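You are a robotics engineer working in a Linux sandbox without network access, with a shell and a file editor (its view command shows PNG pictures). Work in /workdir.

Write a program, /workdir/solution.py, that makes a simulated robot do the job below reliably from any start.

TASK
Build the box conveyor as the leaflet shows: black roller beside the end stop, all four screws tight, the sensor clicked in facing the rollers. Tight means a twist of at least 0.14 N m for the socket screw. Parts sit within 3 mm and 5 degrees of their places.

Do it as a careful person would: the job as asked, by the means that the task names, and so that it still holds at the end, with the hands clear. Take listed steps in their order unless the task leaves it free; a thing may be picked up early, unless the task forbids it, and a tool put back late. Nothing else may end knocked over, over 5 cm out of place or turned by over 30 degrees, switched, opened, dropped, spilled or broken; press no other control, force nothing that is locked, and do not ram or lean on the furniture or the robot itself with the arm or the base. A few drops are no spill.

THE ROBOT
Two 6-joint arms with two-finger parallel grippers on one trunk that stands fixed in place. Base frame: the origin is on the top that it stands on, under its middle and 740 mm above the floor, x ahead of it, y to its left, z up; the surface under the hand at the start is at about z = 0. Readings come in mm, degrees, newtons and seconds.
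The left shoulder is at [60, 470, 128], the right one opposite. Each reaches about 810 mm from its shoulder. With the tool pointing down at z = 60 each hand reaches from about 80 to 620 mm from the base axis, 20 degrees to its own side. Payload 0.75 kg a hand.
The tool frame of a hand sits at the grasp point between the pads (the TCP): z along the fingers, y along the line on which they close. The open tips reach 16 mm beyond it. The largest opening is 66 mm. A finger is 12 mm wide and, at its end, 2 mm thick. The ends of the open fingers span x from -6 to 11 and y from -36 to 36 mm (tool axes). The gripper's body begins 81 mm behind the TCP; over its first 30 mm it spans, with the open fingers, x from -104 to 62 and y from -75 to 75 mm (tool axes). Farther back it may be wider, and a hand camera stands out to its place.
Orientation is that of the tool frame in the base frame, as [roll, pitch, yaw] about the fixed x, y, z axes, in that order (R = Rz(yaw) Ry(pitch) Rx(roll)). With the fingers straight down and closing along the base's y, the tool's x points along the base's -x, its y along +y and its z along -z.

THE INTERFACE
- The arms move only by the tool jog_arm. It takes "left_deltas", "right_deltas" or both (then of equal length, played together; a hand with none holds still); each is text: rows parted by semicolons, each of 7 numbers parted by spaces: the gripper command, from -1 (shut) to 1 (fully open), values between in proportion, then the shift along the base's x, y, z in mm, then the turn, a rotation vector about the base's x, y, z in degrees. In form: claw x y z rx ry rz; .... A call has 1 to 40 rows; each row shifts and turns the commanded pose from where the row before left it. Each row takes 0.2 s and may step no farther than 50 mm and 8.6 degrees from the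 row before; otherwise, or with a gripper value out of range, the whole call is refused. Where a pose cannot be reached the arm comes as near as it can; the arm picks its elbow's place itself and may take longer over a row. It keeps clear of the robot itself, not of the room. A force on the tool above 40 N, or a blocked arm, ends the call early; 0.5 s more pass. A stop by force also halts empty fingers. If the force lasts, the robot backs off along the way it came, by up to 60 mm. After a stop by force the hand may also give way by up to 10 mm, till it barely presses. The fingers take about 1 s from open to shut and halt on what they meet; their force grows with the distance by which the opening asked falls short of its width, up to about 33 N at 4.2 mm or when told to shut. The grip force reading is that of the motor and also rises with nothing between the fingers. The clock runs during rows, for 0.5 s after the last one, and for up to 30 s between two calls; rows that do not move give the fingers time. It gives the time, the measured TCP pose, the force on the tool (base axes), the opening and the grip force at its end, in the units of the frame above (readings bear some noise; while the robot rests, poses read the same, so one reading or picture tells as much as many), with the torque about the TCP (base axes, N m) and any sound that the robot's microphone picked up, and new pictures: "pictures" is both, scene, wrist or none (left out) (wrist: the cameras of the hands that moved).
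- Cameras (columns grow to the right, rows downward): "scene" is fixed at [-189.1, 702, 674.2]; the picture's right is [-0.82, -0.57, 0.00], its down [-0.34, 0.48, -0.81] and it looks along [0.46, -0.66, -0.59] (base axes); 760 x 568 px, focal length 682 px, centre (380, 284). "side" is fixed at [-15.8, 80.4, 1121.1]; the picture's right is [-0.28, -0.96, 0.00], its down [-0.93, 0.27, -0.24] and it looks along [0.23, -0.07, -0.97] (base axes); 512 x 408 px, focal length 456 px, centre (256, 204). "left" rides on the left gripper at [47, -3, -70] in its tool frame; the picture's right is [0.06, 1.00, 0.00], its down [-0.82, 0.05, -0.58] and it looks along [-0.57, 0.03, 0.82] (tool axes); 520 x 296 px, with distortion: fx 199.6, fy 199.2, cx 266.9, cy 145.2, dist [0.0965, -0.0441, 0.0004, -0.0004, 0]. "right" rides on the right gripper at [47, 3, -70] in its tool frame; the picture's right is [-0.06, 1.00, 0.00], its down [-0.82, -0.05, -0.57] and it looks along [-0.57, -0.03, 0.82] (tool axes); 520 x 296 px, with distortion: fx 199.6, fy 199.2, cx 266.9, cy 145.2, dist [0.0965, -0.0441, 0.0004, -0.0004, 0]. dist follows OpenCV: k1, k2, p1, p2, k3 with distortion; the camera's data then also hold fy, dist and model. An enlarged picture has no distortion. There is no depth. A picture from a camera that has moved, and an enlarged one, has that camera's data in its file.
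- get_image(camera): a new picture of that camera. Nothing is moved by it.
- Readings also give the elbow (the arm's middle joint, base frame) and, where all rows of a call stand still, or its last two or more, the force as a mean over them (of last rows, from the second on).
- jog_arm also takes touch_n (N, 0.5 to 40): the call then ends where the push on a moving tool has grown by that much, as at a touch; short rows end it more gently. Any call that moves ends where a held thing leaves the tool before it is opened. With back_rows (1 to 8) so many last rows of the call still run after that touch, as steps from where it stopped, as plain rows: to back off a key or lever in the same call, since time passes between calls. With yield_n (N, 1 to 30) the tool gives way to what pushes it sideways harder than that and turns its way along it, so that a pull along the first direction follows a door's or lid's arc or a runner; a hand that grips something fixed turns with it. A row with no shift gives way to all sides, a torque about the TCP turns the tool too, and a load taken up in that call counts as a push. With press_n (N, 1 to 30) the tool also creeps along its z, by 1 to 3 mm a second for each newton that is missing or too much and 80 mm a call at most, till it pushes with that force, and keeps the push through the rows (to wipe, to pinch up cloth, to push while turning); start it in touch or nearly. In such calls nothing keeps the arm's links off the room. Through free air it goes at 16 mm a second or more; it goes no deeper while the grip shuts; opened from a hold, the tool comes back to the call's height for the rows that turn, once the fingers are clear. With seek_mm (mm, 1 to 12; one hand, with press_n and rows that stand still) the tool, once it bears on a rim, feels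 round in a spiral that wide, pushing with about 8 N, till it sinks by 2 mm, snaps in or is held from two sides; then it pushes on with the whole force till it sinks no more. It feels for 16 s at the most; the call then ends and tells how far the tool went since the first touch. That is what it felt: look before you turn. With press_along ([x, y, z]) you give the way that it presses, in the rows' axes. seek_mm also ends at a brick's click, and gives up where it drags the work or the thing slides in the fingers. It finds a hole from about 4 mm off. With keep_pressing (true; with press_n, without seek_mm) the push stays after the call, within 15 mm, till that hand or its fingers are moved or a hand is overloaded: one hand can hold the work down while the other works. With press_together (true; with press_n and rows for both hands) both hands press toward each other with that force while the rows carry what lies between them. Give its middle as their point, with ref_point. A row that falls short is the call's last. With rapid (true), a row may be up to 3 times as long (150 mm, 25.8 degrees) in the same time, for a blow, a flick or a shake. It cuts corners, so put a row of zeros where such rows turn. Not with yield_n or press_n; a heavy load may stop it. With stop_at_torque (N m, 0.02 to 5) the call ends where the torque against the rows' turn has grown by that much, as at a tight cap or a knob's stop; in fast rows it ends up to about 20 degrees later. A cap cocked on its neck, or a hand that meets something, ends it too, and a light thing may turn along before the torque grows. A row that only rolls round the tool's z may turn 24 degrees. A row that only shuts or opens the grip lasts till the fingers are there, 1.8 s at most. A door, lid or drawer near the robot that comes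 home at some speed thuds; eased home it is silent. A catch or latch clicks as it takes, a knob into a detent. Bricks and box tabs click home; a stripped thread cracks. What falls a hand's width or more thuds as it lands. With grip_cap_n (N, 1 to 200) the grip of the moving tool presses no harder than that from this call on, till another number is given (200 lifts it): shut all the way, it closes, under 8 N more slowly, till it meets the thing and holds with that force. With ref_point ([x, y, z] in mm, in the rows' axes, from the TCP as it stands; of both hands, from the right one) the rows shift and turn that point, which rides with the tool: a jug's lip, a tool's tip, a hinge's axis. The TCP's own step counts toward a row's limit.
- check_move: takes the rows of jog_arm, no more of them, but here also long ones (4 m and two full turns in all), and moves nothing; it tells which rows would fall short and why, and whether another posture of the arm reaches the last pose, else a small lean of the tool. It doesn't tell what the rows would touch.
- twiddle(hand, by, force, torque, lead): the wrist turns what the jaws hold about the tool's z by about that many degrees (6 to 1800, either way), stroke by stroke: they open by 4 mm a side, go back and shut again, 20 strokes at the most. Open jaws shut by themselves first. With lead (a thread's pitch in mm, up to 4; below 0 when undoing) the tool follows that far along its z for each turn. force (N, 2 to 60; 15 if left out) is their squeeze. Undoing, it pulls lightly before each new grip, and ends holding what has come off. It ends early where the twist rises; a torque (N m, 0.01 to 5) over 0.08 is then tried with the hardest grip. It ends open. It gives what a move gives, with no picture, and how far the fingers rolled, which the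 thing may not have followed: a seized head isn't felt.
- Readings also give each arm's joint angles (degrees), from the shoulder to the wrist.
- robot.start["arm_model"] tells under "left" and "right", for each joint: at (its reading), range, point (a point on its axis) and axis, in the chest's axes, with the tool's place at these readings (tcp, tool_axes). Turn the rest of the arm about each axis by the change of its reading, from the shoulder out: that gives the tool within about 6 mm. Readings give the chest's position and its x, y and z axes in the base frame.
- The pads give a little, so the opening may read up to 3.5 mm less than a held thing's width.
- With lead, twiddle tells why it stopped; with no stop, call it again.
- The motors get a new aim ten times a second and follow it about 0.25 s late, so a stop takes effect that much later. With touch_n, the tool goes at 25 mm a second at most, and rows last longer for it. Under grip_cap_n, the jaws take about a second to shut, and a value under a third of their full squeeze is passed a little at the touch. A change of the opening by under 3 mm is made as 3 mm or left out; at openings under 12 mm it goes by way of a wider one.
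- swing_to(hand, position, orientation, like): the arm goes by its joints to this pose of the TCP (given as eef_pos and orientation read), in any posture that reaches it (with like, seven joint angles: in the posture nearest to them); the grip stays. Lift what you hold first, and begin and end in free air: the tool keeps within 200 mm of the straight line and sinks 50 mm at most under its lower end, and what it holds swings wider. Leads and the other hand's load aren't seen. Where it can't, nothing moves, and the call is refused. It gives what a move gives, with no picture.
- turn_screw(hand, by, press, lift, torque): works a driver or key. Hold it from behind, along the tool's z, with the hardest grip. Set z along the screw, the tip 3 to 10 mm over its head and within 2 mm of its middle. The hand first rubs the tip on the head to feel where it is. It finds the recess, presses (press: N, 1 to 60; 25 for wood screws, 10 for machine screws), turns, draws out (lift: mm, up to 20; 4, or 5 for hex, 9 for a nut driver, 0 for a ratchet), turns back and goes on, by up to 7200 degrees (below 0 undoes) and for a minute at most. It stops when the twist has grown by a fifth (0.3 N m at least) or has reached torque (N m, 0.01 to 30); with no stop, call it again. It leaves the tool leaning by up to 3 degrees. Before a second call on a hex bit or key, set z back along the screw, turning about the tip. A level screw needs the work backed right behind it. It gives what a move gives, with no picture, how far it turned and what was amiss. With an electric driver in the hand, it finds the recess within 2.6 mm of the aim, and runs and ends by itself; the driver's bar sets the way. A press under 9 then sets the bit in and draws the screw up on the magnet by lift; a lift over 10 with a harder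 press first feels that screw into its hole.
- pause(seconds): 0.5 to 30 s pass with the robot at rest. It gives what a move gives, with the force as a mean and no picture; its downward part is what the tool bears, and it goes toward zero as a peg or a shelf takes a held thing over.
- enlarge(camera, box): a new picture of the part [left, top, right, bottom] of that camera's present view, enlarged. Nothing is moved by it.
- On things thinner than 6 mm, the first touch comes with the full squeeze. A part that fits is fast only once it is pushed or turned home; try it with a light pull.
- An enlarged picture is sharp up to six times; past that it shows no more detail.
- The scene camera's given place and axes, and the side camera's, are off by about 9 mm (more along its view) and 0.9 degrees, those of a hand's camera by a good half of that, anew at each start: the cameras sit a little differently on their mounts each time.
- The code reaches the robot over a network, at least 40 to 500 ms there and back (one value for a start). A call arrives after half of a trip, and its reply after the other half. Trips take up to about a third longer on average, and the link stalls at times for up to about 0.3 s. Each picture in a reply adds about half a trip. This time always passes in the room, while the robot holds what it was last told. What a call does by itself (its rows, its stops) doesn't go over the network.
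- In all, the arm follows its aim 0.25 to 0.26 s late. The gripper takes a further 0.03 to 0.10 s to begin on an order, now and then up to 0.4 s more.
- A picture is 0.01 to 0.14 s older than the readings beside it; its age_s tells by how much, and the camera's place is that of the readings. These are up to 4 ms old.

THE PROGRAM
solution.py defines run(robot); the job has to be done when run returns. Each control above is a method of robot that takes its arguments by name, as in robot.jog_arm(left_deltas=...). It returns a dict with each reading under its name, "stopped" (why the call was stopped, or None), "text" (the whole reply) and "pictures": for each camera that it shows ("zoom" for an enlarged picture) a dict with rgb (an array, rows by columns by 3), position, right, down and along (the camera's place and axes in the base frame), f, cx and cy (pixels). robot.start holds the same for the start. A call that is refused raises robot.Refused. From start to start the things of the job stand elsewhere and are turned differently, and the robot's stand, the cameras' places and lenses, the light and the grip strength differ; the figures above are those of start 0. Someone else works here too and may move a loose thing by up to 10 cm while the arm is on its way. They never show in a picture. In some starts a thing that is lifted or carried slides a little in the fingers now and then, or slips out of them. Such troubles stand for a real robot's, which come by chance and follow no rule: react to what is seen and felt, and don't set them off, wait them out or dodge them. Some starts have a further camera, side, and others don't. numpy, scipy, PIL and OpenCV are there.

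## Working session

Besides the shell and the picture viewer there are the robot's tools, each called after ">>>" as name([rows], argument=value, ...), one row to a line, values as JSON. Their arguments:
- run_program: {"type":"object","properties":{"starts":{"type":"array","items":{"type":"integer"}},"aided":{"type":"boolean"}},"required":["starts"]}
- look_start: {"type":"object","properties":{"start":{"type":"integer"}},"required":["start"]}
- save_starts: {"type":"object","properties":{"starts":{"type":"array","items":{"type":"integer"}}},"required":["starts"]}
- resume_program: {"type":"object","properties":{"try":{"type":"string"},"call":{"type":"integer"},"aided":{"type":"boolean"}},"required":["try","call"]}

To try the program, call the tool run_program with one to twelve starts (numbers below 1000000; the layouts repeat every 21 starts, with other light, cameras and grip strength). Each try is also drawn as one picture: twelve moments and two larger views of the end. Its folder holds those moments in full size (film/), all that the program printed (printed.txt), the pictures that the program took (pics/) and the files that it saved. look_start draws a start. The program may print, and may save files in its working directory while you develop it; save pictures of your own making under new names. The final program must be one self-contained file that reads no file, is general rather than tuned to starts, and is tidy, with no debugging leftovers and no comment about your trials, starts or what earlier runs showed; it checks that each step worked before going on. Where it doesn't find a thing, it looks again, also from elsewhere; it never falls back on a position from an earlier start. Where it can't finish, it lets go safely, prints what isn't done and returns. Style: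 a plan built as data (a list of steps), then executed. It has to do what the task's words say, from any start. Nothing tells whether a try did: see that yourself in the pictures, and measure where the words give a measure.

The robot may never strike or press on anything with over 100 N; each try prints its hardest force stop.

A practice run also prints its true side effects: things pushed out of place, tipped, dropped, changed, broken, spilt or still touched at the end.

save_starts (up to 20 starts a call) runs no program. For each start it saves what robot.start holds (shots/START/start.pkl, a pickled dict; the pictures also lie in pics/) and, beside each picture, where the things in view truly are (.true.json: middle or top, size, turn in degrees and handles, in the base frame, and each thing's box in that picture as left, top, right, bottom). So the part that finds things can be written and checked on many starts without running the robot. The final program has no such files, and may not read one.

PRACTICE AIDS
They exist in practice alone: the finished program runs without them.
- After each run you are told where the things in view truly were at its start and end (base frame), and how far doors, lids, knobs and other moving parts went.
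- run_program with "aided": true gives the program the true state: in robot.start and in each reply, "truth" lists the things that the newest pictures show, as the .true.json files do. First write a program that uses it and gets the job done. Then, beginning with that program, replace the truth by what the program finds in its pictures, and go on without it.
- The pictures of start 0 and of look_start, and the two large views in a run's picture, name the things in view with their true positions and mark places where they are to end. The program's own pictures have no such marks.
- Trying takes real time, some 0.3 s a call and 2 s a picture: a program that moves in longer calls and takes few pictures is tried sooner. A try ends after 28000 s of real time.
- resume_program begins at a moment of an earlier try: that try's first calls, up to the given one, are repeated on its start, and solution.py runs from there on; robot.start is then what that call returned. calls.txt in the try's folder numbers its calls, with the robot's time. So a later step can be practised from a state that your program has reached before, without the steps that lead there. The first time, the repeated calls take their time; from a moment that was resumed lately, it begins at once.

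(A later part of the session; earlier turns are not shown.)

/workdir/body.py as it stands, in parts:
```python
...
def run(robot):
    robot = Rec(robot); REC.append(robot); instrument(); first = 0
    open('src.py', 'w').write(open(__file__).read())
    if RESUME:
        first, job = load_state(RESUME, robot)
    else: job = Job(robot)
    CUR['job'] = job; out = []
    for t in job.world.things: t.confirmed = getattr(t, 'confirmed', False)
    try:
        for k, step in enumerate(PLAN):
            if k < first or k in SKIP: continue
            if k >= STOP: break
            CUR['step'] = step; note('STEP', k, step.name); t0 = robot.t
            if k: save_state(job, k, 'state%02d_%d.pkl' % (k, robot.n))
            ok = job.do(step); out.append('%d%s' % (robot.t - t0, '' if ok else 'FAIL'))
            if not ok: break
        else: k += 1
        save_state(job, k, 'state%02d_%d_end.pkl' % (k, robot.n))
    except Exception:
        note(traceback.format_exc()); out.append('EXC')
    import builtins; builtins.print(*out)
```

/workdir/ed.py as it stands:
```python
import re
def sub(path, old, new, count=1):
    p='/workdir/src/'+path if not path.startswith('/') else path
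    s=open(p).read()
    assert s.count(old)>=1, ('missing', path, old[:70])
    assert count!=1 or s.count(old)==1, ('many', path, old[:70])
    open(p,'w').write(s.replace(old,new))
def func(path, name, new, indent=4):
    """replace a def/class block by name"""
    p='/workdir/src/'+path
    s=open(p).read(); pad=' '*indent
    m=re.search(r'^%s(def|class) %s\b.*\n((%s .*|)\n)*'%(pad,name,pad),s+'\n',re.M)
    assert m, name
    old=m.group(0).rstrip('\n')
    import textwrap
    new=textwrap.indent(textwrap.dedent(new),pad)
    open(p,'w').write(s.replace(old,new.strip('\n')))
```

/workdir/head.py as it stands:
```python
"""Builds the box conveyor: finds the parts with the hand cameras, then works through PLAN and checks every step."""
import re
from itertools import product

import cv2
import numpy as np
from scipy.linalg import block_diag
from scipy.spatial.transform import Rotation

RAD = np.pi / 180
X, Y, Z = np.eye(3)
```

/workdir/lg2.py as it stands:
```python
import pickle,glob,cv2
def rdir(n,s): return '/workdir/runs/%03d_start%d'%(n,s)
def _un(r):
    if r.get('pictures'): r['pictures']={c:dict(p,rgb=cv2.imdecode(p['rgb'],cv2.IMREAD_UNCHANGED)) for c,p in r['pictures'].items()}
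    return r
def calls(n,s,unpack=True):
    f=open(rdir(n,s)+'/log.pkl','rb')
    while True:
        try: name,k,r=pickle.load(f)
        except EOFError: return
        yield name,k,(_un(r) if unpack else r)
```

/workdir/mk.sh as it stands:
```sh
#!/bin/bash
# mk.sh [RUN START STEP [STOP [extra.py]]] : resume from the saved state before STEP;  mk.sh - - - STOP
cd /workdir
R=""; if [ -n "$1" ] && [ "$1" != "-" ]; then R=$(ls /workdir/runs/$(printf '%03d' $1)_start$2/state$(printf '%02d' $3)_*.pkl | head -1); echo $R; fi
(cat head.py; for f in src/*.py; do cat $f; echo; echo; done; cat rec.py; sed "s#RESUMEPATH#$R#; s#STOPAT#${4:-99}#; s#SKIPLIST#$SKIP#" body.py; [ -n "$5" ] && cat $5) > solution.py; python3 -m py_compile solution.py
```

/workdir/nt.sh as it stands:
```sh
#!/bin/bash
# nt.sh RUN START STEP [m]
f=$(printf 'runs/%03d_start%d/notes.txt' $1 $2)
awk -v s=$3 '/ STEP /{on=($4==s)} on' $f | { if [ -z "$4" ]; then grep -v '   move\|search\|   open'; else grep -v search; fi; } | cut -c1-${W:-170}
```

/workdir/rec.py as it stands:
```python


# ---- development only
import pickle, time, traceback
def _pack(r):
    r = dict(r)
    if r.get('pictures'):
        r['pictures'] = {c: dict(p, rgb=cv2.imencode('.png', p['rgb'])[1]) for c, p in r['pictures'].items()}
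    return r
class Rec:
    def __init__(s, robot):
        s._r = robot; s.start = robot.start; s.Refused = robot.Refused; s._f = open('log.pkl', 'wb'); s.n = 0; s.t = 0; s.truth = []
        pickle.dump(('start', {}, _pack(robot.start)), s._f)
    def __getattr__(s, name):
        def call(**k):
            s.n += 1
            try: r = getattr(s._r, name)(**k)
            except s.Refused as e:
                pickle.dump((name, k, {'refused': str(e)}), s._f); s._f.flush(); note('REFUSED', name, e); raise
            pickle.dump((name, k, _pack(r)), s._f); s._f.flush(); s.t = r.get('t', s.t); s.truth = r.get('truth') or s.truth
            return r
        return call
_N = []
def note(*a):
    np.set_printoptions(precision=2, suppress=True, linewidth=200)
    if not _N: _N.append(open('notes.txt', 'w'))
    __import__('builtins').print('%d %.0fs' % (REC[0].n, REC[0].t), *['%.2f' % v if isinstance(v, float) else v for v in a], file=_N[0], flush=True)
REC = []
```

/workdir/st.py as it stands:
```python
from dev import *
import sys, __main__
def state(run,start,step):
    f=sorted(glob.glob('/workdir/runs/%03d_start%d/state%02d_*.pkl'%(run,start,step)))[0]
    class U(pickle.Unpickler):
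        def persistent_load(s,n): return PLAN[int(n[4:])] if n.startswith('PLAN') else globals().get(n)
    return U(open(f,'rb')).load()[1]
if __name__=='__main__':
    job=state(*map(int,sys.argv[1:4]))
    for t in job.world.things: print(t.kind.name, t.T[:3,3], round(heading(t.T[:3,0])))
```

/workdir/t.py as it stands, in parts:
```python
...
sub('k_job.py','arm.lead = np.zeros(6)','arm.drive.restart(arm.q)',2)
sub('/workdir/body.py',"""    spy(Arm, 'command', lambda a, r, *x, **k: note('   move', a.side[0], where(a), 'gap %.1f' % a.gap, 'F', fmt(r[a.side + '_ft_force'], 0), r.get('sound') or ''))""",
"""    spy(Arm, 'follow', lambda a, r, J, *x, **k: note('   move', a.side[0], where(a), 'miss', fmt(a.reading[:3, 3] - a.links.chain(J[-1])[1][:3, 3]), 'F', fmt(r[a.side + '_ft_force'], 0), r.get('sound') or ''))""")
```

```bash
cd /workdir && ./mk.sh
```

```text
(no output)
```

>>> run_program(starts=[34,32,31,40,36,38,2,26], aided=true)

```text
start 34: the program ran to its end; ended at 1850 s after 1384 calls; force stops 2, the hardest at 40 N; side effects: none; picture: runs/031_start34/film.png
truly, at the start (base frame, mm): steel roller middle [472.0, 513.0, 14.0], turned -92.0 degrees; steel roller middle [282.0, 378.0, 22.0], turned -89.0 degrees; steel roller middle [283.0, 330.0, 22.0], turned -89.0 degrees; steel roller middle [283.0, 282.0, 22.0], turned -89.0 degrees; steel roller middle [468.0, 377.0, 22.0], turned -101.0 degrees; steel roller middle [459.0, 330.0, 22.0], turned -101.0 degrees; brake roller middle [451.0, 283.0, 22.0], turned -101.0 degrees; guide rail middle [434.0, 41.0, 19.0], turned -91.0 degrees; guide rail middle [494.0, 40.0, 19.0], turned -91.0 degrees; end stop middle [368.0, -200.0, 16.0], turned -71.0 degrees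; socket screw middle [304.0, -136.0, 11.0], turned 34.0 degrees; socket screw middle [186.0, -126.0, 5.0], turned 119.0 degrees; socket screw middle [206.0, -317.0, 18.0], turned -95.0 degrees; socket screw middle [202.0, -355.0, 18.0], turned -95.0 degrees; box sensor middle [510.0, -283.0, 11.0], turned 168.0 degrees; rail rest middle [464.0, 40.0, 6.0], turned -91.0 degrees
truly, at the end (base frame, mm): steel roller middle [303.0, -65.0, 40.0], turned -90.0 degrees; steel roller middle [303.0, 185.0, 40.0], turned 90.0 degrees; steel roller middle [303.0, 135.0, 40.0], turned 90.0 degrees; steel roller middle [304.0, 85.0, 40.0], turned 90.0 degrees; steel roller middle [304.0, 35.0, 40.0], turned -90.0 degrees; steel roller middle [303.0, -15.0, 40.0], turned -90.0 degrees; brake roller middle [302.0, -115.0, 40.0], turned -90.0 degrees; guide rail middle [234.0, 35.0, 57.0], turned -90.0 degrees; guide rail middle [372.0, 35.0, 57.0], turned -90.0 degrees; end stop middle [303.0, -155.0, 56.0], turned 90.0 degrees; socket screw middle [372.0, 160.0, 58.0], turned -87.0 degrees; socket screw middle [234.0, -90.0, 58.0], turned -87.0 degrees; socket screw middle [234.0, 160.0, 58.0], turned 134.0 degrees; socket screw middle [372.0, -90.0, 58.0], turned 3.0 degrees; box sensor middle [399.0, 10.0, 66.0], turned -90.0 degrees; hex driver middle [200.0, -397.0, 65.0], turned -94.0 degrees
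93 124 52 40 40 38 35 36 38 32 37 151 156 35 172 109 175 78 180 52 121 42 4

start 32: the program ran to its end; ended at 1700 s after 1423 calls; force stops 2, the hardest at 40 N; side effects: none; picture: runs/031_start32/film.png
truly, at the start (base frame, mm): steel roller middle [284.0, 403.0, 18.0], turned -30.0 degrees; steel roller middle [242.0, 306.0, 22.0], turned -89.0 degrees; steel roller middle [243.0, 258.0, 22.0], turned -89.0 degrees; steel roller middle [248.0, 167.0, 18.0], turned -179.0 degrees; steel roller middle [470.0, 319.0, 18.0], turned 151.0 degrees; steel roller middle [445.0, 231.0, 22.0], turned -88.0 degrees; brake roller middle [447.0, 183.0, 22.0], turned -88.0 degrees; guide rail middle [384.0, -92.0, 14.0], turned 80.0 degrees; guide rail middle [479.0, -78.0, 19.0], turned -93.0 degrees; end stop middle [428.0, -319.0, 16.0], turned 68.0 degrees; socket screw middle [205.0, -287.0, 5.0], turned -124.0 degrees; socket screw middle [264.0, -429.0, 18.0], turned -102.0 degrees; socket screw middle [89.0, -318.0, 5.0], turned 150.0 degrees; socket screw middle [197.0, -560.0, 5.0], turned -88.0 degrees; box sensor middle [341.0, -313.0, 11.0], turned -95.0 degrees; rail rest middle [449.0, -77.0, 6.0], turned -93.0 degrees
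truly, at the end (base frame, mm): steel roller middle [254.0, -65.0, 40.0], turned 90.0 degrees; steel roller middle [254.0, 85.0, 40.0], turned -90.0 degrees; steel roller middle [253.0, 35.0, 40.0], turned -90.0 degrees; steel roller middle [253.0, -165.0, 40.0], turned -90.0 degrees; steel roller middle [253.0, -115.0, 40.0], turned -90.0 degrees; steel roller middle [252.0, -15.0, 40.0], turned 90.0 degrees; brake roller middle [254.0, -215.0, 40.0], turned -90.0 degrees; guide rail middle [184.0, -65.0, 57.0], turned 90.0 degrees; guide rail middle [322.0, -65.0, 57.0], turned 90.0 degrees; end stop middle [253.0, -255.0, 56.0], turned 90.0 degrees; socket screw middle [184.0, -190.0, 58.0], turned 26.0 degrees; socket screw middle [322.0, -190.0, 58.0], turned -110.0 degrees; socket screw middle [322.0, 60.0, 58.0], turned -66.0 degrees; socket screw middle [184.0, 60.0, 58.0], turned -44.0 degrees; box sensor middle [349.0, -90.0, 66.0], turned -90.0 degrees; hex driver middle [226.0, -521.0, 65.0], turned -126.0 degrees
83 0 82 46 40 47 29 34 66 32 97 34 132 66 148 136 140 178 139 32 109 18 3

start 31: the program ran to its end; ended at 1942 s after 1315 calls; force stops 4, the hardest at 40 N; side effects: none; picture: runs/031_start31/film.png
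truly, at the start (base frame, mm): steel roller middle [351.0, 502.0, 14.0], turned 119.0 degrees; steel roller middle [280.0, 384.0, 22.0], turned -90.0 degrees; steel roller middle [280.0, 336.0, 22.0], turned -90.0 degrees; steel roller middle [210.0, 237.0, 14.0], turned 108.0 degrees; steel roller middle [487.0, 415.0, 22.0], turned -83.0 degrees; steel roller middle [492.0, 368.0, 22.0], turned -83.0 degrees; brake roller middle [462.0, 240.0, 14.0], turned 77.0 degrees; guide rail middle [455.0, 21.0, 19.0], turned -87.0 degrees; guide rail middle [515.0, 25.0, 19.0], turned -87.0 degrees; end stop middle [455.0, -240.0, 16.0], turned 12.0 degrees; socket screw middle [136.0, -238.0, 18.0], turned -64.0 degrees; socket screw middle [284.0, -177.0, 5.0], turned -141.0 degrees; socket screw middle [169.0, -306.0, 18.0], turned -64.0 degrees; box sensor middle [355.0, -444.0, 11.0], turned -95.0 degrees; roller rest middle [280.0, 360.0, 14.0], turned -90.0 degrees; roller rest middle [492.0, 368.0, 14.0], turned -83.0 degrees
truly, at the end (base frame, mm): steel roller middle [303.0, 135.0, 40.0], turned -90.0 degrees; steel roller middle [304.0, 185.0, 40.0], turned -90.0 degrees; steel roller middle [303.0, 85.0, 40.0], turned -90.0 degrees; steel roller middle [303.0, -65.0, 40.0], turned 90.0 degrees; steel roller middle [304.0, 35.0, 40.0], turned 90.0 degrees; steel roller middle [304.0, -15.0, 40.0], turned -90.0 degrees; brake roller middle [302.0, -115.0, 40.0], turned 90.0 degrees; guide rail middle [234.0, 35.0, 57.0], turned -90.0 degrees; guide rail middle [372.0, 35.0, 57.0], turned -90.0 degrees; end stop middle [303.0, -155.0, 56.0], turned 90.0 degrees; socket screw middle [372.0, -90.0, 58.0], turned 51.0 degrees; socket screw middle [234.0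, 160.0, 58.0], turned 9.0 degrees; box sensor middle [399.0, 10.0, 66.0], turned -90.0 degrees; hex driver middle [203.0, -380.0, 65.0], turned -63.0 degrees; roller rest middle [280.0, 360.0, 14.0], turned -90.0 degrees; screw holder middle [168.0, -311.0, 21.0], turned -64.0 degrees
101 0 72 72 51 39 48 39 40 42 44 45 236 51 216 113 174 131 180 46 139 49 4

start 40: the program ran to its end; ended at 1480 s after 1197 calls; force stops 0; side effects: none; picture: runs/031_start40/film.png
truly, at the start (base frame, mm): steel roller middle [245.0, 513.0, 18.0], turned -44.0 degrees; steel roller middle [253.0, 430.0, 22.0], turned -90.0 degrees; steel roller middle [254.0, 382.0, 22.0], turned -90.0 degrees; steel roller middle [291.0, 229.0, 18.0], turned -163.0 degrees; steel roller middle [432.0, 423.0, 22.0], turned -78.0 degrees; steel roller middle [443.0, 376.0, 22.0], turned -78.0 degrees; brake roller middle [453.0, 329.0, 22.0], turned -78.0 degrees; guide rail middle [462.0, 74.0, 19.0], turned -90.0 degrees; guide rail middle [522.0, 74.0, 19.0], turned -90.0 degrees; end stop middle [304.0, -247.0, 16.0], turned -97.0 degrees; socket screw middle [264.0, -181.0, 5.0], turned -172.0 degrees; socket screw middle [137.0, -213.0, 18.0], turned -65.0 degrees; socket screw middle [154.0, -248.0, 18.0], turned -65.0 degrees; socket screw middle [170.0, -282.0, 18.0], turned -65.0 degrees; box sensor middle [395.0, -383.0, 11.0], turned 173.0 degrees; hex driver middle [187.0, -320.0, 65.0], turned -65.0 degrees
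truly, at the end (base frame, mm): steel roller middle [304.0, 185.0, 40.0], turned -90.0 degrees; steel roller middle [302.0, 135.0, 40.0], turned -90.0 degrees; steel roller middle [304.0, 85.0, 40.0], turned 90.0 degrees; steel roller middle [303.0, -65.0, 40.0], turned 90.0 degrees; steel roller middle [304.0, -15.0, 40.0], turned -90.0 degrees; steel roller middle [304.0, 35.0, 40.0], turned -90.0 degrees; brake roller middle [302.0, -115.0, 40.0], turned -90.0 degrees; guide rail middle [372.0, 35.0, 57.0], turned -90.0 degrees; guide rail middle [234.0, 35.0, 57.0], turned -90.0 degrees; end stop middle [303.0, -155.0, 56.0], turned -90.0 degrees; socket screw middle [234.0, 160.0, 58.0], turned -20.0 degrees; socket screw middle [372.0, -90.0, 58.0], turned -106.0 degrees; socket screw middle [372.0, 160.0, 58.0], turned 100.0 degrees; socket screw middle [234.0, -90.0, 58.0], turned 68.0 degrees; box sensor middle [399.0, 10.0, 66.0], turned -90.0 degrees; hex driver middle [187.0, -321.0, 65.0], turned -64.0 degrees
90 58 37 40 37 35 33 36 37 31 29 39 149 39 179 41 171 40 184 38 99 24 4

start 36: the program ran to its end; ended at 2559 s after 1622 calls; force stops 0; side effects: none; picture: runs/031_start36/film.png
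truly, at the start (base frame, mm): steel roller middle [217.0, 466.0, 14.0], turned 106.0 degrees; steel roller middle [234.0, 332.0, 22.0], turned -90.0 degrees; steel roller middle [234.0, 284.0, 22.0], turned -90.0 degrees; steel roller middle [232.0, 204.0, 19.0], turned 49.0 degrees; steel roller middle [415.0, 423.0, 17.0], turned 67.0 degrees; steel roller middle [442.0, 331.0, 22.0], turned -83.0 degrees; brake roller middle [448.0, 284.0, 22.0], turned -83.0 degrees; guide rail middle [443.0, -19.0, 19.0], turned -86.0 degrees; guide rail middle [512.0, -117.0, 19.0], turned -83.0 degrees; end stop middle [371.0, -294.0, 16.0], turned -6.0 degrees; socket screw middle [163.0, -276.0, 18.0], turned -70.0 degrees; socket screw middle [176.0, -311.0, 18.0], turned -70.0 degrees; socket screw middle [189.0, -347.0, 18.0], turned -70.0 degrees; socket screw middle [246.0, -514.0, 5.0], turned -111.0 degrees; box sensor middle [448.0, -463.0, 11.0], turned 80.0 degrees; hex driver middle [217.0, -420.0, 65.0], turned -69.0 degrees
truly, at the end (base frame, mm): steel roller middle [303.0, 135.0, 40.0], turned 90.0 degrees; steel roller middle [303.0, 35.0, 40.0], turned -90.0 degrees; steel roller middle [302.0, -15.0, 40.0], turned 90.0 degrees; steel roller middle [302.0, -65.0, 40.0], turned 90.0 degrees; steel roller middle [303.0, -115.0, 40.0], turned -90.0 degrees; steel roller middle [304.0, 85.0, 40.0], turned -90.0 degrees; brake roller middle [303.0, -165.0, 40.0], turned -90.0 degrees; guide rail middle [234.0, -15.0, 57.0], turned -90.0 degrees; guide rail middle [372.0, -15.0, 57.0], turned -90.0 degrees; end stop middle [303.0, -205.0, 56.0], turned 90.0 degrees; socket screw middle [372.0, -140.0, 58.0], turned 18.0 degrees; socket screw middle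 [234.0, -140.0, 58.0], turned -59.0 degrees; socket screw middle [372.0, 110.0, 58.0], turned 52.0 degrees; socket screw middle [234.0, 110.0, 58.0], turned -95.0 degrees; box sensor middle [399.0, -40.0, 66.0], turned -90.0 degrees; hex driver middle [218.0, -420.0, 65.0], turned -69.0 degrees
100 0 74 43 48 77 47 120 82 48 757 39 175 49 204 44 208 83 175 45 103 24 4

start 38: the program ran to its end; ended at 1494 s after 1138 calls; force stops 0; side effects: none; picture: runs/031_start38/film.png
truly, at the start (base frame, mm): steel roller middle [342.0, 487.0, 14.0], turned 45.0 degrees; steel roller middle [280.0, 334.0, 22.0], turned -90.0 degrees; steel roller middle [280.0, 286.0, 22.0], turned -90.0 degrees; steel roller middle [280.0, 238.0, 22.0], turned -90.0 degrees; steel roller middle [507.0, 365.0, 22.0], turned -117.0 degrees; steel roller middle [485.0, 323.0, 22.0], turned -117.0 degrees; brake roller middle [463.0, 280.0, 22.0], turned -117.0 degrees; guide rail middle [187.0, 33.0, 7.0], turned 96.0 degrees; guide rail middle [497.0, -25.0, 19.0], turned -92.0 degrees; end stop middle [409.0, -228.0, 16.0], turned -28.0 degrees; socket screw middle [172.0, -268.0, 18.0], turned -70.0 degrees; socket screw middle [185.0, -304.0, 18.0], turned -70.0 degrees; socket screw middle [198.0, -340.0, 18.0], turned -70.0 degrees; socket screw middle [197.0, -510.0, 5.0], turned 103.0 degrees; box sensor middle [499.0, -324.0, 11.0], turned 27.0 degrees; rail rest middle [467.0, -23.0, 6.0], turned -92.0 degrees
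truly, at the end (base frame, mm): steel roller middle [303.0, -115.0, 40.0], turned -90.0 degrees; steel roller middle [304.0, 135.0, 40.0], turned -90.0 degrees; steel roller middle [303.0, 85.0, 40.0], turned -90.0 degrees; steel roller middle [302.0, -65.0, 40.0], turned 90.0 degrees; steel roller middle [303.0, -15.0, 40.0], turned -90.0 degrees; steel roller middle [304.0, 35.0, 40.0], turned 90.0 degrees; brake roller middle [303.0, -165.0, 40.0], turned -90.0 degrees; guide rail middle [234.0, -15.0, 57.0], turned 90.0 degrees; guide rail middle [372.0, -15.0, 57.0], turned -90.0 degrees; end stop middle [409.0, -228.0, 16.0], turned -28.0 degrees; socket screw middle [372.0, -140.0, 58.0], turned -30.0 degrees; socket screw middle [372.0, 110.0, 58.0], turned 29.0 degrees; socket screw middle [234.0, -140.0, 58.0], turned 167.0 degrees; socket screw middle [179.0, -489.0, 5.0], turned 164.0 degrees; box sensor middle [499.0, -324.0, 11.0], turned 27.0 degrees; hex driver middle [225.0, -416.0, 65.0], turned -69.0 degrees
92 0 68 43 36 35 34 35 73 37 33 37 178 41 172 44 150 380FAIL

start 2: the program ran to its end; ended at 6090 s after 2228 calls; force stops 3, the hardest at 40 N; side effects: none; picture: runs/031_start2/film.png
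truly, at the start (base frame, mm): steel roller middle [442.0, 415.0, 14.0], turned -109.0 degrees; steel roller middle [216.0, 295.0, 22.0], turned -84.0 degrees; steel roller middle [221.0, 247.0, 22.0], turned -84.0 degrees; steel roller middle [226.0, 200.0, 22.0], turned -84.0 degrees; steel roller middle [462.0, 302.0, 22.0], turned -110.0 degrees; steel roller middle [445.0, 257.0, 22.0], turned -110.0 degrees; brake roller middle [429.0, 212.0, 22.0], turned -110.0 degrees; guide rail middle [449.0, -28.0, 19.0], turned -98.0 degrees; guide rail middle [521.0, -34.0, 19.0], turned -92.0 degrees; end stop middle [469.0, -256.0, 16.0], turned -86.0 degrees; socket screw middle [310.0, -387.0, 18.0], turned -102.0 degrees; socket screw middle [302.0, -424.0, 18.0], turned -102.0 degrees; socket screw middle [199.0, -409.0, 5.0], turned 126.0 degrees; socket screw middle [213.0, -556.0, 5.0], turned 161.0 degrees; box sensor middle [479.0, -429.0, 11.0], turned 168.0 degrees; roller rest middle [218.0, 271.0, 14.0], turned -84.0 degrees
truly, at the end (base frame, mm): steel roller middle [304.0, -115.0, 40.0], turned 90.0 degrees; steel roller middle [302.0, 85.0, 40.0], turned 90.0 degrees; steel roller middle [302.0, 35.0, 40.0], turned -90.0 degrees; steel roller middle [302.0, -165.0, 40.0], turned 90.0 degrees; steel roller middle [304.0, -65.0, 40.0], turned -90.0 degrees; steel roller middle [304.0, -15.0, 40.0], turned -90.0 degrees; brake roller middle [303.0, -215.0, 40.0], turned -90.0 degrees; guide rail middle [372.0, -65.0, 57.0], turned -90.0 degrees; guide rail middle [234.0, -65.0, 57.0], turned -90.0 degrees; end stop middle [469.0, -256.0, 16.0], turned -86.0 degrees; socket screw middle [372.0, -190.0, 58.0], turned 177.0 degrees; socket screw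 middle [372.0, 60.0, 58.0], turned 164.0 degrees; socket screw middle [234.0, -190.0, 58.0], turned -128.0 degrees; socket screw middle [234.0, -190.0, 83.0], turned 125.0 degrees; box sensor middle [479.0, -429.0, 11.0], turned 168.0 degrees; hex driver middle [277.0, -539.0, 65.0], turned -102.0 degrees
87 0 88 37 43 37 34 37 66 40 33 34 160 34 155 918 131 4149FAIL

start 26: the program ran to its end; ended at 1561 s after 1223 calls; force stops 0; side effects: none; picture: runs/031_start26/film.png
truly, at the start (base frame, mm): steel roller middle [367.0, 495.0, 14.0], turned 81.0 degrees; steel roller middle [253.0, 324.0, 22.0], turned -93.0 degrees; steel roller middle [250.0, 277.0, 22.0], turned -93.0 degrees; steel roller middle [248.0, 229.0, 22.0], turned -93.0 degrees; steel roller middle [430.0, 294.0, 22.0], turned -102.0 degrees; steel roller middle [420.0, 247.0, 22.0], turned -102.0 degrees; brake roller middle [410.0, 200.0, 22.0], turned -102.0 degrees; guide rail middle [458.0, -49.0, 19.0], turned -88.0 degrees; guide rail middle [518.0, -46.0, 19.0], turned -88.0 degrees; end stop middle [294.0, -313.0, 16.0], turned -87.0 degrees; socket screw middle [168.0, -176.0, 18.0], turned -86.0 degrees; socket screw middle [171.0, -213.0, 18.0], turned -86.0 degrees; socket screw middle [282.0, -408.0, 5.0], turned 151.0 degrees; socket screw middle [276.0, -505.0, 5.0], turned 2.0 degrees; box sensor middle [382.0, -375.0, 11.0], turned 96.0 degrees; roller rest middle [420.0, 247.0, 14.0], turned -102.0 degrees
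truly, at the end (base frame, mm): steel roller middle [304.0, -115.0, 40.0], turned -90.0 degrees; steel roller middle [303.0, 85.0, 40.0], turned -90.0 degrees; steel roller middle [303.0, 35.0, 40.0], turned 90.0 degrees; steel roller middle [303.0, -15.0, 40.0], turned -90.0 degrees; steel roller middle [302.0, -65.0, 40.0], turned -90.0 degrees; steel roller middle [303.0, 135.0, 40.0], turned -90.0 degrees; brake roller middle [303.0, -165.0, 40.0], turned -90.0 degrees; guide rail middle [234.0, -15.0, 57.0], turned -90.0 degrees; guide rail middle [372.0, -15.0, 57.0], turned -90.0 degrees; end stop middle [303.0, -205.0, 56.0], turned -90.0 degrees; socket screw middle [372.0, 110.0, 58.0], turned -83.0 degrees; socket screw middle [372.0, -140.0, 58.0], turned -96.0 degrees; socket screw middle [234.0, -140.0, 58.0], turned -42.0 degrees; socket screw middle [234.0, 110.0, 58.0], turned -147.0 degrees; box sensor middle [399.0, -40.0, 66.0], turned -90.0 degrees; hex driver middle [180.0, -331.0, 65.0], turned -86.0 degrees
91 0 66 42 32 45 40 39 121 37 33 32 162 36 169 40 165 85 166 31 90 27 4
```

```bash
cd /workdir; for s in 34 32 31 40 36 38 2 26; do echo "-- $s"; grep '!!' runs/031_start$s/notes.txt | cut -c1-100 | awk '{k=$0; sub(/^[0-9]+ [0-9]+s /,"",k); if(k!=p){if(n)print f,"x"n; f=$0;n=0}; p=k;n++} END{if(n)print f,"x"n}' | head -24; done
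```

```text
-- 34
845 1173s !! set screw 3: the right arm was stopped: stopped in row 4 (right hand): the force on the x1
1365 1823s !! click in the sensor: the left arm was stopped: stopped in row 4 (left hand): the force x1
-- 32
356 480s !! seat rail 2: the fingers missed the rail x1
368 494s !! seat rail 2: the left arm was stopped: stopped in row 6 (left hand): the held thing left x1
790 961s !! set screw 3: no hand can get at the screw x1
796 967s !! set screw 3: the screw is not where it was x1
799 975s !! set screw 3: the right hand cannot get there x4
810 989s !! set screw 3: the screw is not where it was x1
1047 1246s !! set screw 4: the right hand cannot get there x2
1070 1281s !! set screw 4: the right arm was stopped: stopped in row 7 (right hand): the force on th x1
1075 1289s !! set screw 4: the right arm was stopped: out of reach x1
1084 1309s !! set screw 4: the right arm was stopped: stopped in row 26 (right hand): the force on t x1
-- 31
90 193s !! seat steel roller 2: the left arm was stopped: stopped in row 6 (left hand): the held thi x1
772 1118s !! set screw 3: the right arm was stopped: stopped in row 33 (right hand): the arm was blo x1
773 1120s !! set screw 3: the right arm was stopped: stopped in row 5 (right hand): the force on the x1
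776 1126s !! set screw 3: the right arm was stopped: stopped in row 14 (right hand): the arm was blo x1
777 1128s !! set screw 3: the right arm was stopped: stopped in row 5 (right hand): the force on the x1
778 1130s !! set screw 3: the right arm was stopped: stopped in row 5 (right hand): the arm was bloc x1
781 1135s !! set screw 3: the right arm was stopped: stopped in row 13 (right hand): the arm was blo x1
782 1137s !! set screw 3: the right arm was stopped: stopped in row 5 (right hand): the force on the x1
783 1139s !! set screw 3: the right arm was stopped: stopped in row 5 (right hand): the arm was bloc x1
786 1145s !! set screw 3: the right arm was stopped: stopped in row 13 (right hand): the arm was blo x1
787 1147s !! set screw 3: the right arm was stopped: stopped in row 5 (right hand): the arm was bloc x2
791 1154s !! set screw 3: the right arm was stopped: stopped in row 13 (right hand): the arm was blo x1
792 1156s !! set screw 3: the right arm was stopped: stopped in row 5 (right hand): the arm was bloc x2
796 1164s !! set screw 3: the right arm was stopped: stopped in row 13 (right hand): the arm was blo x1
797 1166s !! set screw 3: the right arm was stopped: stopped in row 5 (right hand): the force on the x1
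798 1168s !! set screw 3: the right arm was stopped: stopped in row 5 (right hand): the arm was bloc x1
801 1173s !! set screw 3: the right arm was stopped: stopped in row 14 (right hand): the arm was blo x1
802 1175s !! set screw 3: the right arm was stopped: stopped in row 5 (right hand): the arm was bloc x2
972 1414s !! set screw 4: the fingers missed the screw x2
1293 1904s !! click in the sensor: the sensor does not stand in its socket x1
-- 40
-- 36
779 1338s !! seat rail 2: the rail is not where it was x1
-- 38
912 1134s !! set screw 4: the right arm was stopped: out of reach x2
927 1152s !! set screw 4: the right arm was stopped: stopped in row 5 (right hand): the arm was bloc x1
946 1185s !! set screw 4: no hand can get at the screw x1
953 1197s !! set screw 4: the right hand cannot get there x14
1049 1341s !! set screw 4: the right arm was stopped: out of reach x2
1059 1359s !! set screw 4: the right hand cannot get there x1
1063 1368s !! set screw 4: the right arm was stopped: out of reach x3
1080 1398s !! set screw 4: no hand can get at the screw x4
1098 1423s !! set screw 4: the right arm was stopped: out of reach x1
1103 1430s !! set screw 4: no hand can get at the screw x2
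1111 1444s !! set screw 4: the right arm was stopped: out of reach x1
1116 1451s !! set screw 4: no hand can get at the screw x1
1119 1459s !! set screw 4: the right arm was stopped: out of reach x2
1127 1474s !! set screw 4: no hand can get at the screw x2
1135 1488s !! set screw 4: the right arm was stopped: out of reach x2
-- 2
807 958s !! set screw 3: the right arm was stopped: stopped in row 3 (right hand): the held thing le x1
920 1237s !! set screw 3: the left arm was stopped: stopped in row 7 (left hand): the force on the t x1
922 1239s !! set screw 3: the left arm was stopped: stopped in row 4 (left hand): the force on the t x2
970 1412s !! set screw 3: no screw is in sight x1
1017 1618s !! set screw 3: the screw is not where it was x1
1218 2123s !! set screw 4: the screw is not where it was x1
1262 2283s !! set screw 4: no screw is in sight x4
1441 2990s !! set screw 4: the screw is not where it was x1
1484 3158s !! set screw 4: no screw is in sight x2
1574 3528s !! set screw 4: the screw is not where it was x1
1617 3692s !! set screw 4: no screw is in sight x3
1747 4257s !! set screw 4: the screw is not where it was x1
1791 4431s !! set screw 4: no screw is in sight x1
1838 4636s !! set screw 4: the screw is not where it was x2
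1896 4845s !! set screw 4: no screw is in sight x1
1944 5044s !! set screw 4: the screw is not where it was x2
2035 5395s !! set screw 4: no screw is in sight x1
2082 5600s !! set screw 4: the screw is not where it was x3
2196 6049s !! set screw 4: the left hand cannot get there x17
-- 26
251 378s !! seat the black roller: the left arm was stopped: stopped in row 6 (left hand): the held  x1
```

```bash
cd /workdir && python3 - <<'E'
from ed import *
sub('/workdir/rec.py',"            s.n += 1\n","            s.n += 1\n            if s.t - getattr(s, 't0', 0) > 700: raise RuntimeError('step too long')\n")
sub('/workdir/rec.py',"s.n = 0; s.t = 0;","s.n = 0; s.t = s.t0 = robot.start.get('t', 0);")
sub('/workdir/body.py',"t0 = robot.t\n","t0 = robot.t0 = robot.t\n")
E
W=260 ./nt.sh 31 31 15 m | head -48
```

```text
768 1102s STEP 15 set screw 3
768 1102s  plan right screw 167.2 -305.6 15.1 cost 5 tilt 5 hold 2 0 23 -0 -180 -0 open 28 spot False
769 1104s    open r 28 gap 27.7
770 1110s    move l tool 299.6 411.3 225.5 miss -0.5 1.3 0.5 F 12 -4 2 
772 1118s !! set screw 3: the right arm was stopped: stopped in row 33 (right hand): the arm was blocked (upper arm on something outside); the commanded pose is now the measured one
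773 1120s !! set screw 3: the right arm was stopped: stopped in row 5 (right hand): the force on the tool passed its limit at 40 N (the readings are from after the stop); the commanded pose is now the measured one
773 1120s  plan right screw 167.2 -305.6 15.1 cost 5 tilt 5 hold 2 0 23 -0 -180 -0 open 28 spot False
774 1121s    open r 28 gap 27.7
776 1126s !! set screw 3: the right arm was stopped: stopped in row 14 (right hand): the arm was blocked (upper arm on something outside); the commanded pose is now the measured one
777 1128s !! set screw 3: the right arm was stopped: stopped in row 5 (right hand): the force on the tool passed its limit at 40 N (the readings are from after the stop); the commanded pose is now the measured one
778 1130s !! set screw 3: the right arm was stopped: stopped in row 5 (right hand): the arm was blocked (upper arm on something outside); the commanded pose is now the measured one
778 1130s  plan right screw 167.2 -305.6 15.1 cost 8 tilt 5 hold 2 0 23 -0 -180 -0 open 21 spot False
779 1131s    open r 21 gap 20.7
781 1135s !! set screw 3: the right arm was stopped: stopped in row 13 (right hand): the arm was blocked (upper arm on something outside); the commanded pose is now the measured one
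782 1137s !! set screw 3: the right arm was stopped: stopped in row 5 (right hand): the force on the tool passed its limit at 40 N (the readings are from after the stop); the commanded pose is now the measured one
783 1139s !! set screw 3: the right arm was stopped: stopped in row 5 (right hand): the arm was blocked (upper arm on something outside); the commanded pose is now the measured one
783 1139s  plan right screw 167.2 -305.6 15.1 cost 10 tilt 5 hold 2 0 23 -0 -180 -0 open 21 spot False
784 1141s    open r 21 gap 20.7
786 1145s !! set screw 3: the right arm was stopped: stopped in row 13 (right hand): the arm was blocked (upper arm on something outside); the commanded pose is now the measured one
787 1147s !! set screw 3: the right arm was stopped: stopped in row 5 (right hand): the arm was blocked (upper arm on something outside); the commanded pose is now the measured one
788 1149s !! set screw 3: the right arm was stopped: stopped in row 5 (right hand): the arm was blocked (upper arm on something outside); the commanded pose is now the measured one
788 1149s  plan right screw 167.2 -305.6 15.1 cost 10 tilt 5 hold 2 0 21 -0 -180 -0 open 28 spot False
789 1150s    open r 28 gap 27.7
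791 1154s !! set screw 3: the right arm was stopped: stopped in row 13 (right hand): the arm was blocked (upper arm on something outside); the commanded pose is now the measured one
792 1156s !! set screw 3: the right arm was stopped: stopped in row 5 (right hand): the arm was blocked (upper arm on something outside); the commanded pose is now the measured one
793 1158s !! set screw 3: the right arm was stopped: stopped in row 5 (right hand): the arm was blocked (upper arm on something outside); the commanded pose is now the measured one
793 1158s  plan right screw 167.2 -305.6 15.1 cost 9 tilt 5 hold 2 0 23 -0 -180 -0 open 28 spot False
794 1160s    open r 28 gap 27.7
796 1164s !! set screw 3: the right arm was stopped: stopped in row 13 (right hand): the arm was blocked (upper arm on something outside); the commanded pose is now the measured one
797 1166s !! set screw 3: the right arm was stopped: stopped in row 5 (right hand): the force on the tool passed its limit at 40 N (the readings are from after the stop); the commanded pose is now the measured one
798 1168s !! set screw 3: the right arm was stopped: stopped in row 5 (right hand): the arm was blocked (upper arm on something outside); the commanded pose is now the measured one
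798 1168s  plan right screw 167.2 -305.6 15.1 cost 8 tilt 5 hold 2 0 23 -0 -180 -0 open 28 spot False
799 1169s    open r 28 gap 27.7
801 1173s !! set screw 3: the right arm was stopped: stopped in row 14 (right hand): the arm was blocked (upper arm on something outside); the commanded pose is now the measured one
802 1175s !! set screw 3: the right arm was stopped: stopped in row 5 (right hand): the arm was blocked (upper arm on something outside); the commanded pose is now the measured one
803 1177s !! set screw 3: the right arm was stopped: stopped in row 5 (right hand): the arm was blocked (upper arm on something outside); the commanded pose is now the measured one
803 1177s  plan right screw 167.2 -305.6 15.1 cost 13 tilt 16 hold -1 0 22 0 160 0 open 21 spot False
804 1179s    open r 21 gap 20.7
805 1182s    move r tool 164.0 -289.0 78.7 miss 0.5 -0.3 -1.7 F 2 0 6 
807 1182s   confirm True screw 167.0 -305.7 15.2 err -2.0 1.3 -2.8 fits scr:0.84/85/1.0
808 1185s    move r tool 165.1 -293.7 56.1 miss -1.3 -0.0 -2.4 F -0 1 7 
810 1185s   confirm True screw 166.8 -305.6 14.9 err -2.2 1.4 -3.1 fits scr:0.86/89/1.0
811 1188s    move r tool 167.1 -297.9 44.8 miss 0.5 0.1 0.4 F -2 1 7 
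812 1189s    move r tool 167.0 -299.9 36.8 miss 0.2 0.5 0.1 F -1 2 8 
813 1190s    open r 0 gap 12.1
814 1192s    move r tool 166.5 -301.2 81.1 miss -0.8 -0.5 0.3 F 0 2 -11 
815 1200s    move r seat 1.6 1.8 37.8 ends -0.0 -0.1 -0.0 miss 1.7 -1.5 1.9 F 1 0 6 
817 1200s   measure True seat 1.5 0.3 38.0 ends -0.3 -0.2 -0.0 hold -0.8 -1.0 21.8 0.2 158.6 -0.3 err -0.6 -0.8 -0.9 S 233.1 -89.4 q 16 97 12 53 131 0.80/75 fra:0.83/384/1.0
```

```bash
cd /workdir && cat > bl.py <<'E'
import sys,glob,re,numpy as np
from lg2 import calls
np.set_printoptions(precision=0,suppress=True,linewidth=200)
n=int(sys.argv[1])
for st in map(int,sys.argv[2:]):
    print('--',st); last=None;c=0
    for i,(name,k,r) in enumerate(calls(n,st)):
        t=r.get('text','')
        if name=='jog_arm' and (r.get('stopped') or 'out of reach' in t):
            side='left' if 'left_deltas' in k else 'right'
            s=str(r.get('stopped') or re.findall('[^.\n]*out of reach[^\n]*',t)[0])
            s=re.sub(r'\(the readings.*|; the commanded.*|stopped in ','',s)
            if c<9: print(i,side[0],np.array(r[side+'_joint angles']),np.array(r[side+'_eef_pos']),'elb',np.array(r[side+'_elbow']),'F',np.array(r[side+'_ft_force']),s[:150])
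            c+=1
E
python3 bl.py 31 31 38 32 34 2; python3 - <<'E'
from st import *
for s in (31,38,32,34,2): 
    w=state(31,s,2).world; print(s,'wall',w.room[-2][1][:,1].max(),'top',w.top.min(0),w.top.max(0))
E
```

```text
-- 31
90 l [14. 18.  0. 96. -1. 67. 20.] [470. 366.  74.] elb [206. 432. 394.] F [ 6. -1.  2.] row 6 (left hand): the held thing left the tool
772 r [  53.  -22.    0.  141.    2.   62. -100.] [ 175. -305.   82.] elb [  26. -516.  428.] F [ 2. -3. -4.] row 33 (right hand): the arm was blocked (upper arm on something outside)
773 r [  53.  -22.    0.  136.    2.   72. -100.] [ 174. -305.  111.] elb [  25. -516.  428.] F [11. 21. -9.] row 5 (right hand): the force on the tool passed its limit at 40 N 
776 r [ 54. -22.   0. 142.   0.  60. -99.] [ 178. -308.   77.] elb [  26. -516.  429.] F [ 1. -7. -5.] row 14 (right hand): the arm was blocked (upper arm on something outside)
777 r [ 54. -22.   0. 138.   1.  69. -99.] [ 175. -309.   99.] elb [  26. -516.  428.] F [10. 19. -6.] row 5 (right hand): the force on the tool passed its limit at 40 N 
778 r [ 54. -22.   0. 133.   0.  76. -98.] [ 176. -309.  124.] elb [  26. -516.  429.] F [5. 7. 1.] row 5 (right hand): the arm was blocked (upper arm on something outside)
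781 r [ 54. -22.   0. 142.   1.  60. -99.] [ 176. -308.   77.] elb [  26. -516.  428.] F [ 3. -7. -3.] row 13 (right hand): the arm was blocked (upper arm on something outside)
782 r [ 54. -22.   0. 138.   1.  69. -98.] [ 173. -309.  101.] elb [  26. -516.  428.] F [ 8. 12. -3.] row 5 (right hand): the force on the tool passed its limit at 40 N 
783 r [ 54. -22.   0. 132.   2.  78. -98.] [ 173. -309.  129.] elb [  26. -516.  428.] F [ 10.  23. -15.] row 5 (right hand): the arm was blocked (upper arm on something outside)
-- 38
912 r [  1.  -5.   0. 147. -14.  64. 145.] [ 194. -512.   18.] elb [  95. -470.  432.] F [3. 2. 8.] right hand out of reach, approached as far as the arm can: row 1 (row 1: the arm would meet the robot's body; short by 4.0 mm and 0.0 degrees)
923 r [  1.  -5.   0. 147. -14.  64. 146.] [ 195. -512.   19.] elb [  93. -470.  432.] F [2. 2. 9.] right hand out of reach, approached as far as the arm can: row 1 (row 1: the arm would meet the robot's body; short by 4.0 mm and 0.0 degrees)
927 r [  0. -13.   0. 143. -14.  75. 143.] [ 199. -516.   63.] elb [  52. -470.  434.] F [1. 1. 2.] row 5 (right hand): the arm was blocked (hand on the robot's body)
1049 r [-24. -18.   0. 139.   6.  80. -84.] [ 204. -512.   91.] elb [  29. -456.  432.] F [2. 1. 7.] right hand out of reach, approached as far as the arm can: row 18 (row 18: the arm would meet the robot's body; short by 2.0 mm and 6.0 degrees)
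1052 r [ -26.  -18.    0.  138.    7.   82. -130.] [ 203. -513.   96.] elb [  26. -454.  432.] F [1. 1. 9.] right hand out of reach, approached as far as the arm can: row 11 (row 11: the arm would meet the robot's body; short by 5.0 mm and 6.0 degrees)
1063 r [-23. -18.   0. 139.   6.  81. -82.] [ 202. -510.   90.] elb [  29. -457.  432.] F [ 1. -1.  6.] right hand out of reach, approached as far as the arm can: row 17 (row 17: the arm would meet the robot's body; short by 1.0 mm and 4.0 degrees)
1066 r [ -25.  -18.    0.  139.    6.   82. -128.] [ 203. -511.   96.] elb [  26. -454.  432.] F [0. 1. 8.] right hand out of reach, approached as far as the arm can: row 10 (row 10: the arm would meet the robot's body; short by 2.0 mm and 3.0 degrees)
1074 r [-16. -18.   0. 144.   0.  76. -34.] [ 186. -504.   71.] elb [  25. -460.  432.] F [11. -4. -2.] right hand out of reach, approached as far as the arm can: row 24 (row 24: the arm would meet the robot's body; short by 1.0 mm and 6.0 degrees)
1098 r [-24. -17.   0. 139.   6.  80. -81.] [ 205. -512.   91.] elb [  30. -457.  432.] F [4. 0. 6.] right hand out of reach, approached as far as the arm can: row 17 (row 17: the arm would meet the robot's body; short by 1.0 mm and 5.0 degrees)
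-- 32
368 l [ 51.  44.   0.  57.  27.  60. -59.] [388. -58.  74.] elb [219. 275. 302.] F [ 3. -4.  1.] row 6 (left hand): the held thing left the tool
1070 r [-46. -10.   0. 148.   3.  57. 141.] [ 176. -579.   20.] elb [  63. -473.  434.] F [ 5. -2.  4.] row 7 (right hand): the force on the tool passed its limit at 40 N 
1075 r [-45. -21.   0. 144.   2.  69. 114.] [ 176. -577.   70.] elb [  23. -433.  429.] F [ 6. -8.  1.] right hand out of reach, approached as far as the arm can: row 7 (row 7: the arm would meet the robot's body; short by 0.0 mm and 5.0 degrees)
1084 r [-39. -22.   0. 143.   1.  66.  69.] [ 197. -578.   72.] elb [  18. -435.  429.] F [ 4. -1.  3.] row 26 (right hand): the force on the tool passed its limit at 40 N 
-- 34
845 r [ 80.   5.   0. 124. -57.  38.  92.] [231. -96.  84.] elb [  74. -387.  422.] F [-1. -0. -2.] row 4 (right hand): the force on the tool passed its limit at 40 N 
1364 l [57. 40.  0. 59. -8. 71. 57.] [391.   5.  78.] elb [189. 269. 319.] F [-4.  6.  0.] row 4 (left hand): the force on the tool passed its limit at 40 N 
-- 2
729 l [51. 35.  0. 66.  5. 80. 96.] [365.  58.  87.] elb [197. 298. 341.] F [  6. -10.   4.] row 1 (left hand): the held thing left the tool
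807 r [ 86.  -2.   0. 132. -55.  64. 121.] [ 227. -204.   99.] elb [  64. -421.  430.] F [-1. -4. -2.] row 3 (right hand): the held thing left the tool
920 l [77. 48.  0. 44. -9. 55. 24.] [ 237. -176.  108.] elb [120. 215. 286.] F [ -6.  27. -10.] row 7 (left hand): the force on the tool passed its limit at 40 N 
922 l [77. 47.  0. 46. -9. 56. 24.] [ 233. -171.  110.] elb [118. 217. 290.] F [-5. 22. -3.] row 4 (left hand): the force on the tool passed its limit at 40 N 
924 l [77. 46.  0. 46. -9. 57. 24.] [ 232. -168.  118.] elb [117. 221. 295.] F [-6. 27. -3.] row 4 (left hand): the force on the tool passed its limit at 40 N 
31 wall -581.0 top [  20. -580.] [608. 648.]
38 wall -633.0 top [  20. -632.] [608. 588.]
32 wall -685.0 top [  20. -684.] [608. 528.]
34 wall -577.0 top [  20. -576.] [608. 640.]
2 wall -681.0 top [  20. -680.] [608. 532.]
```

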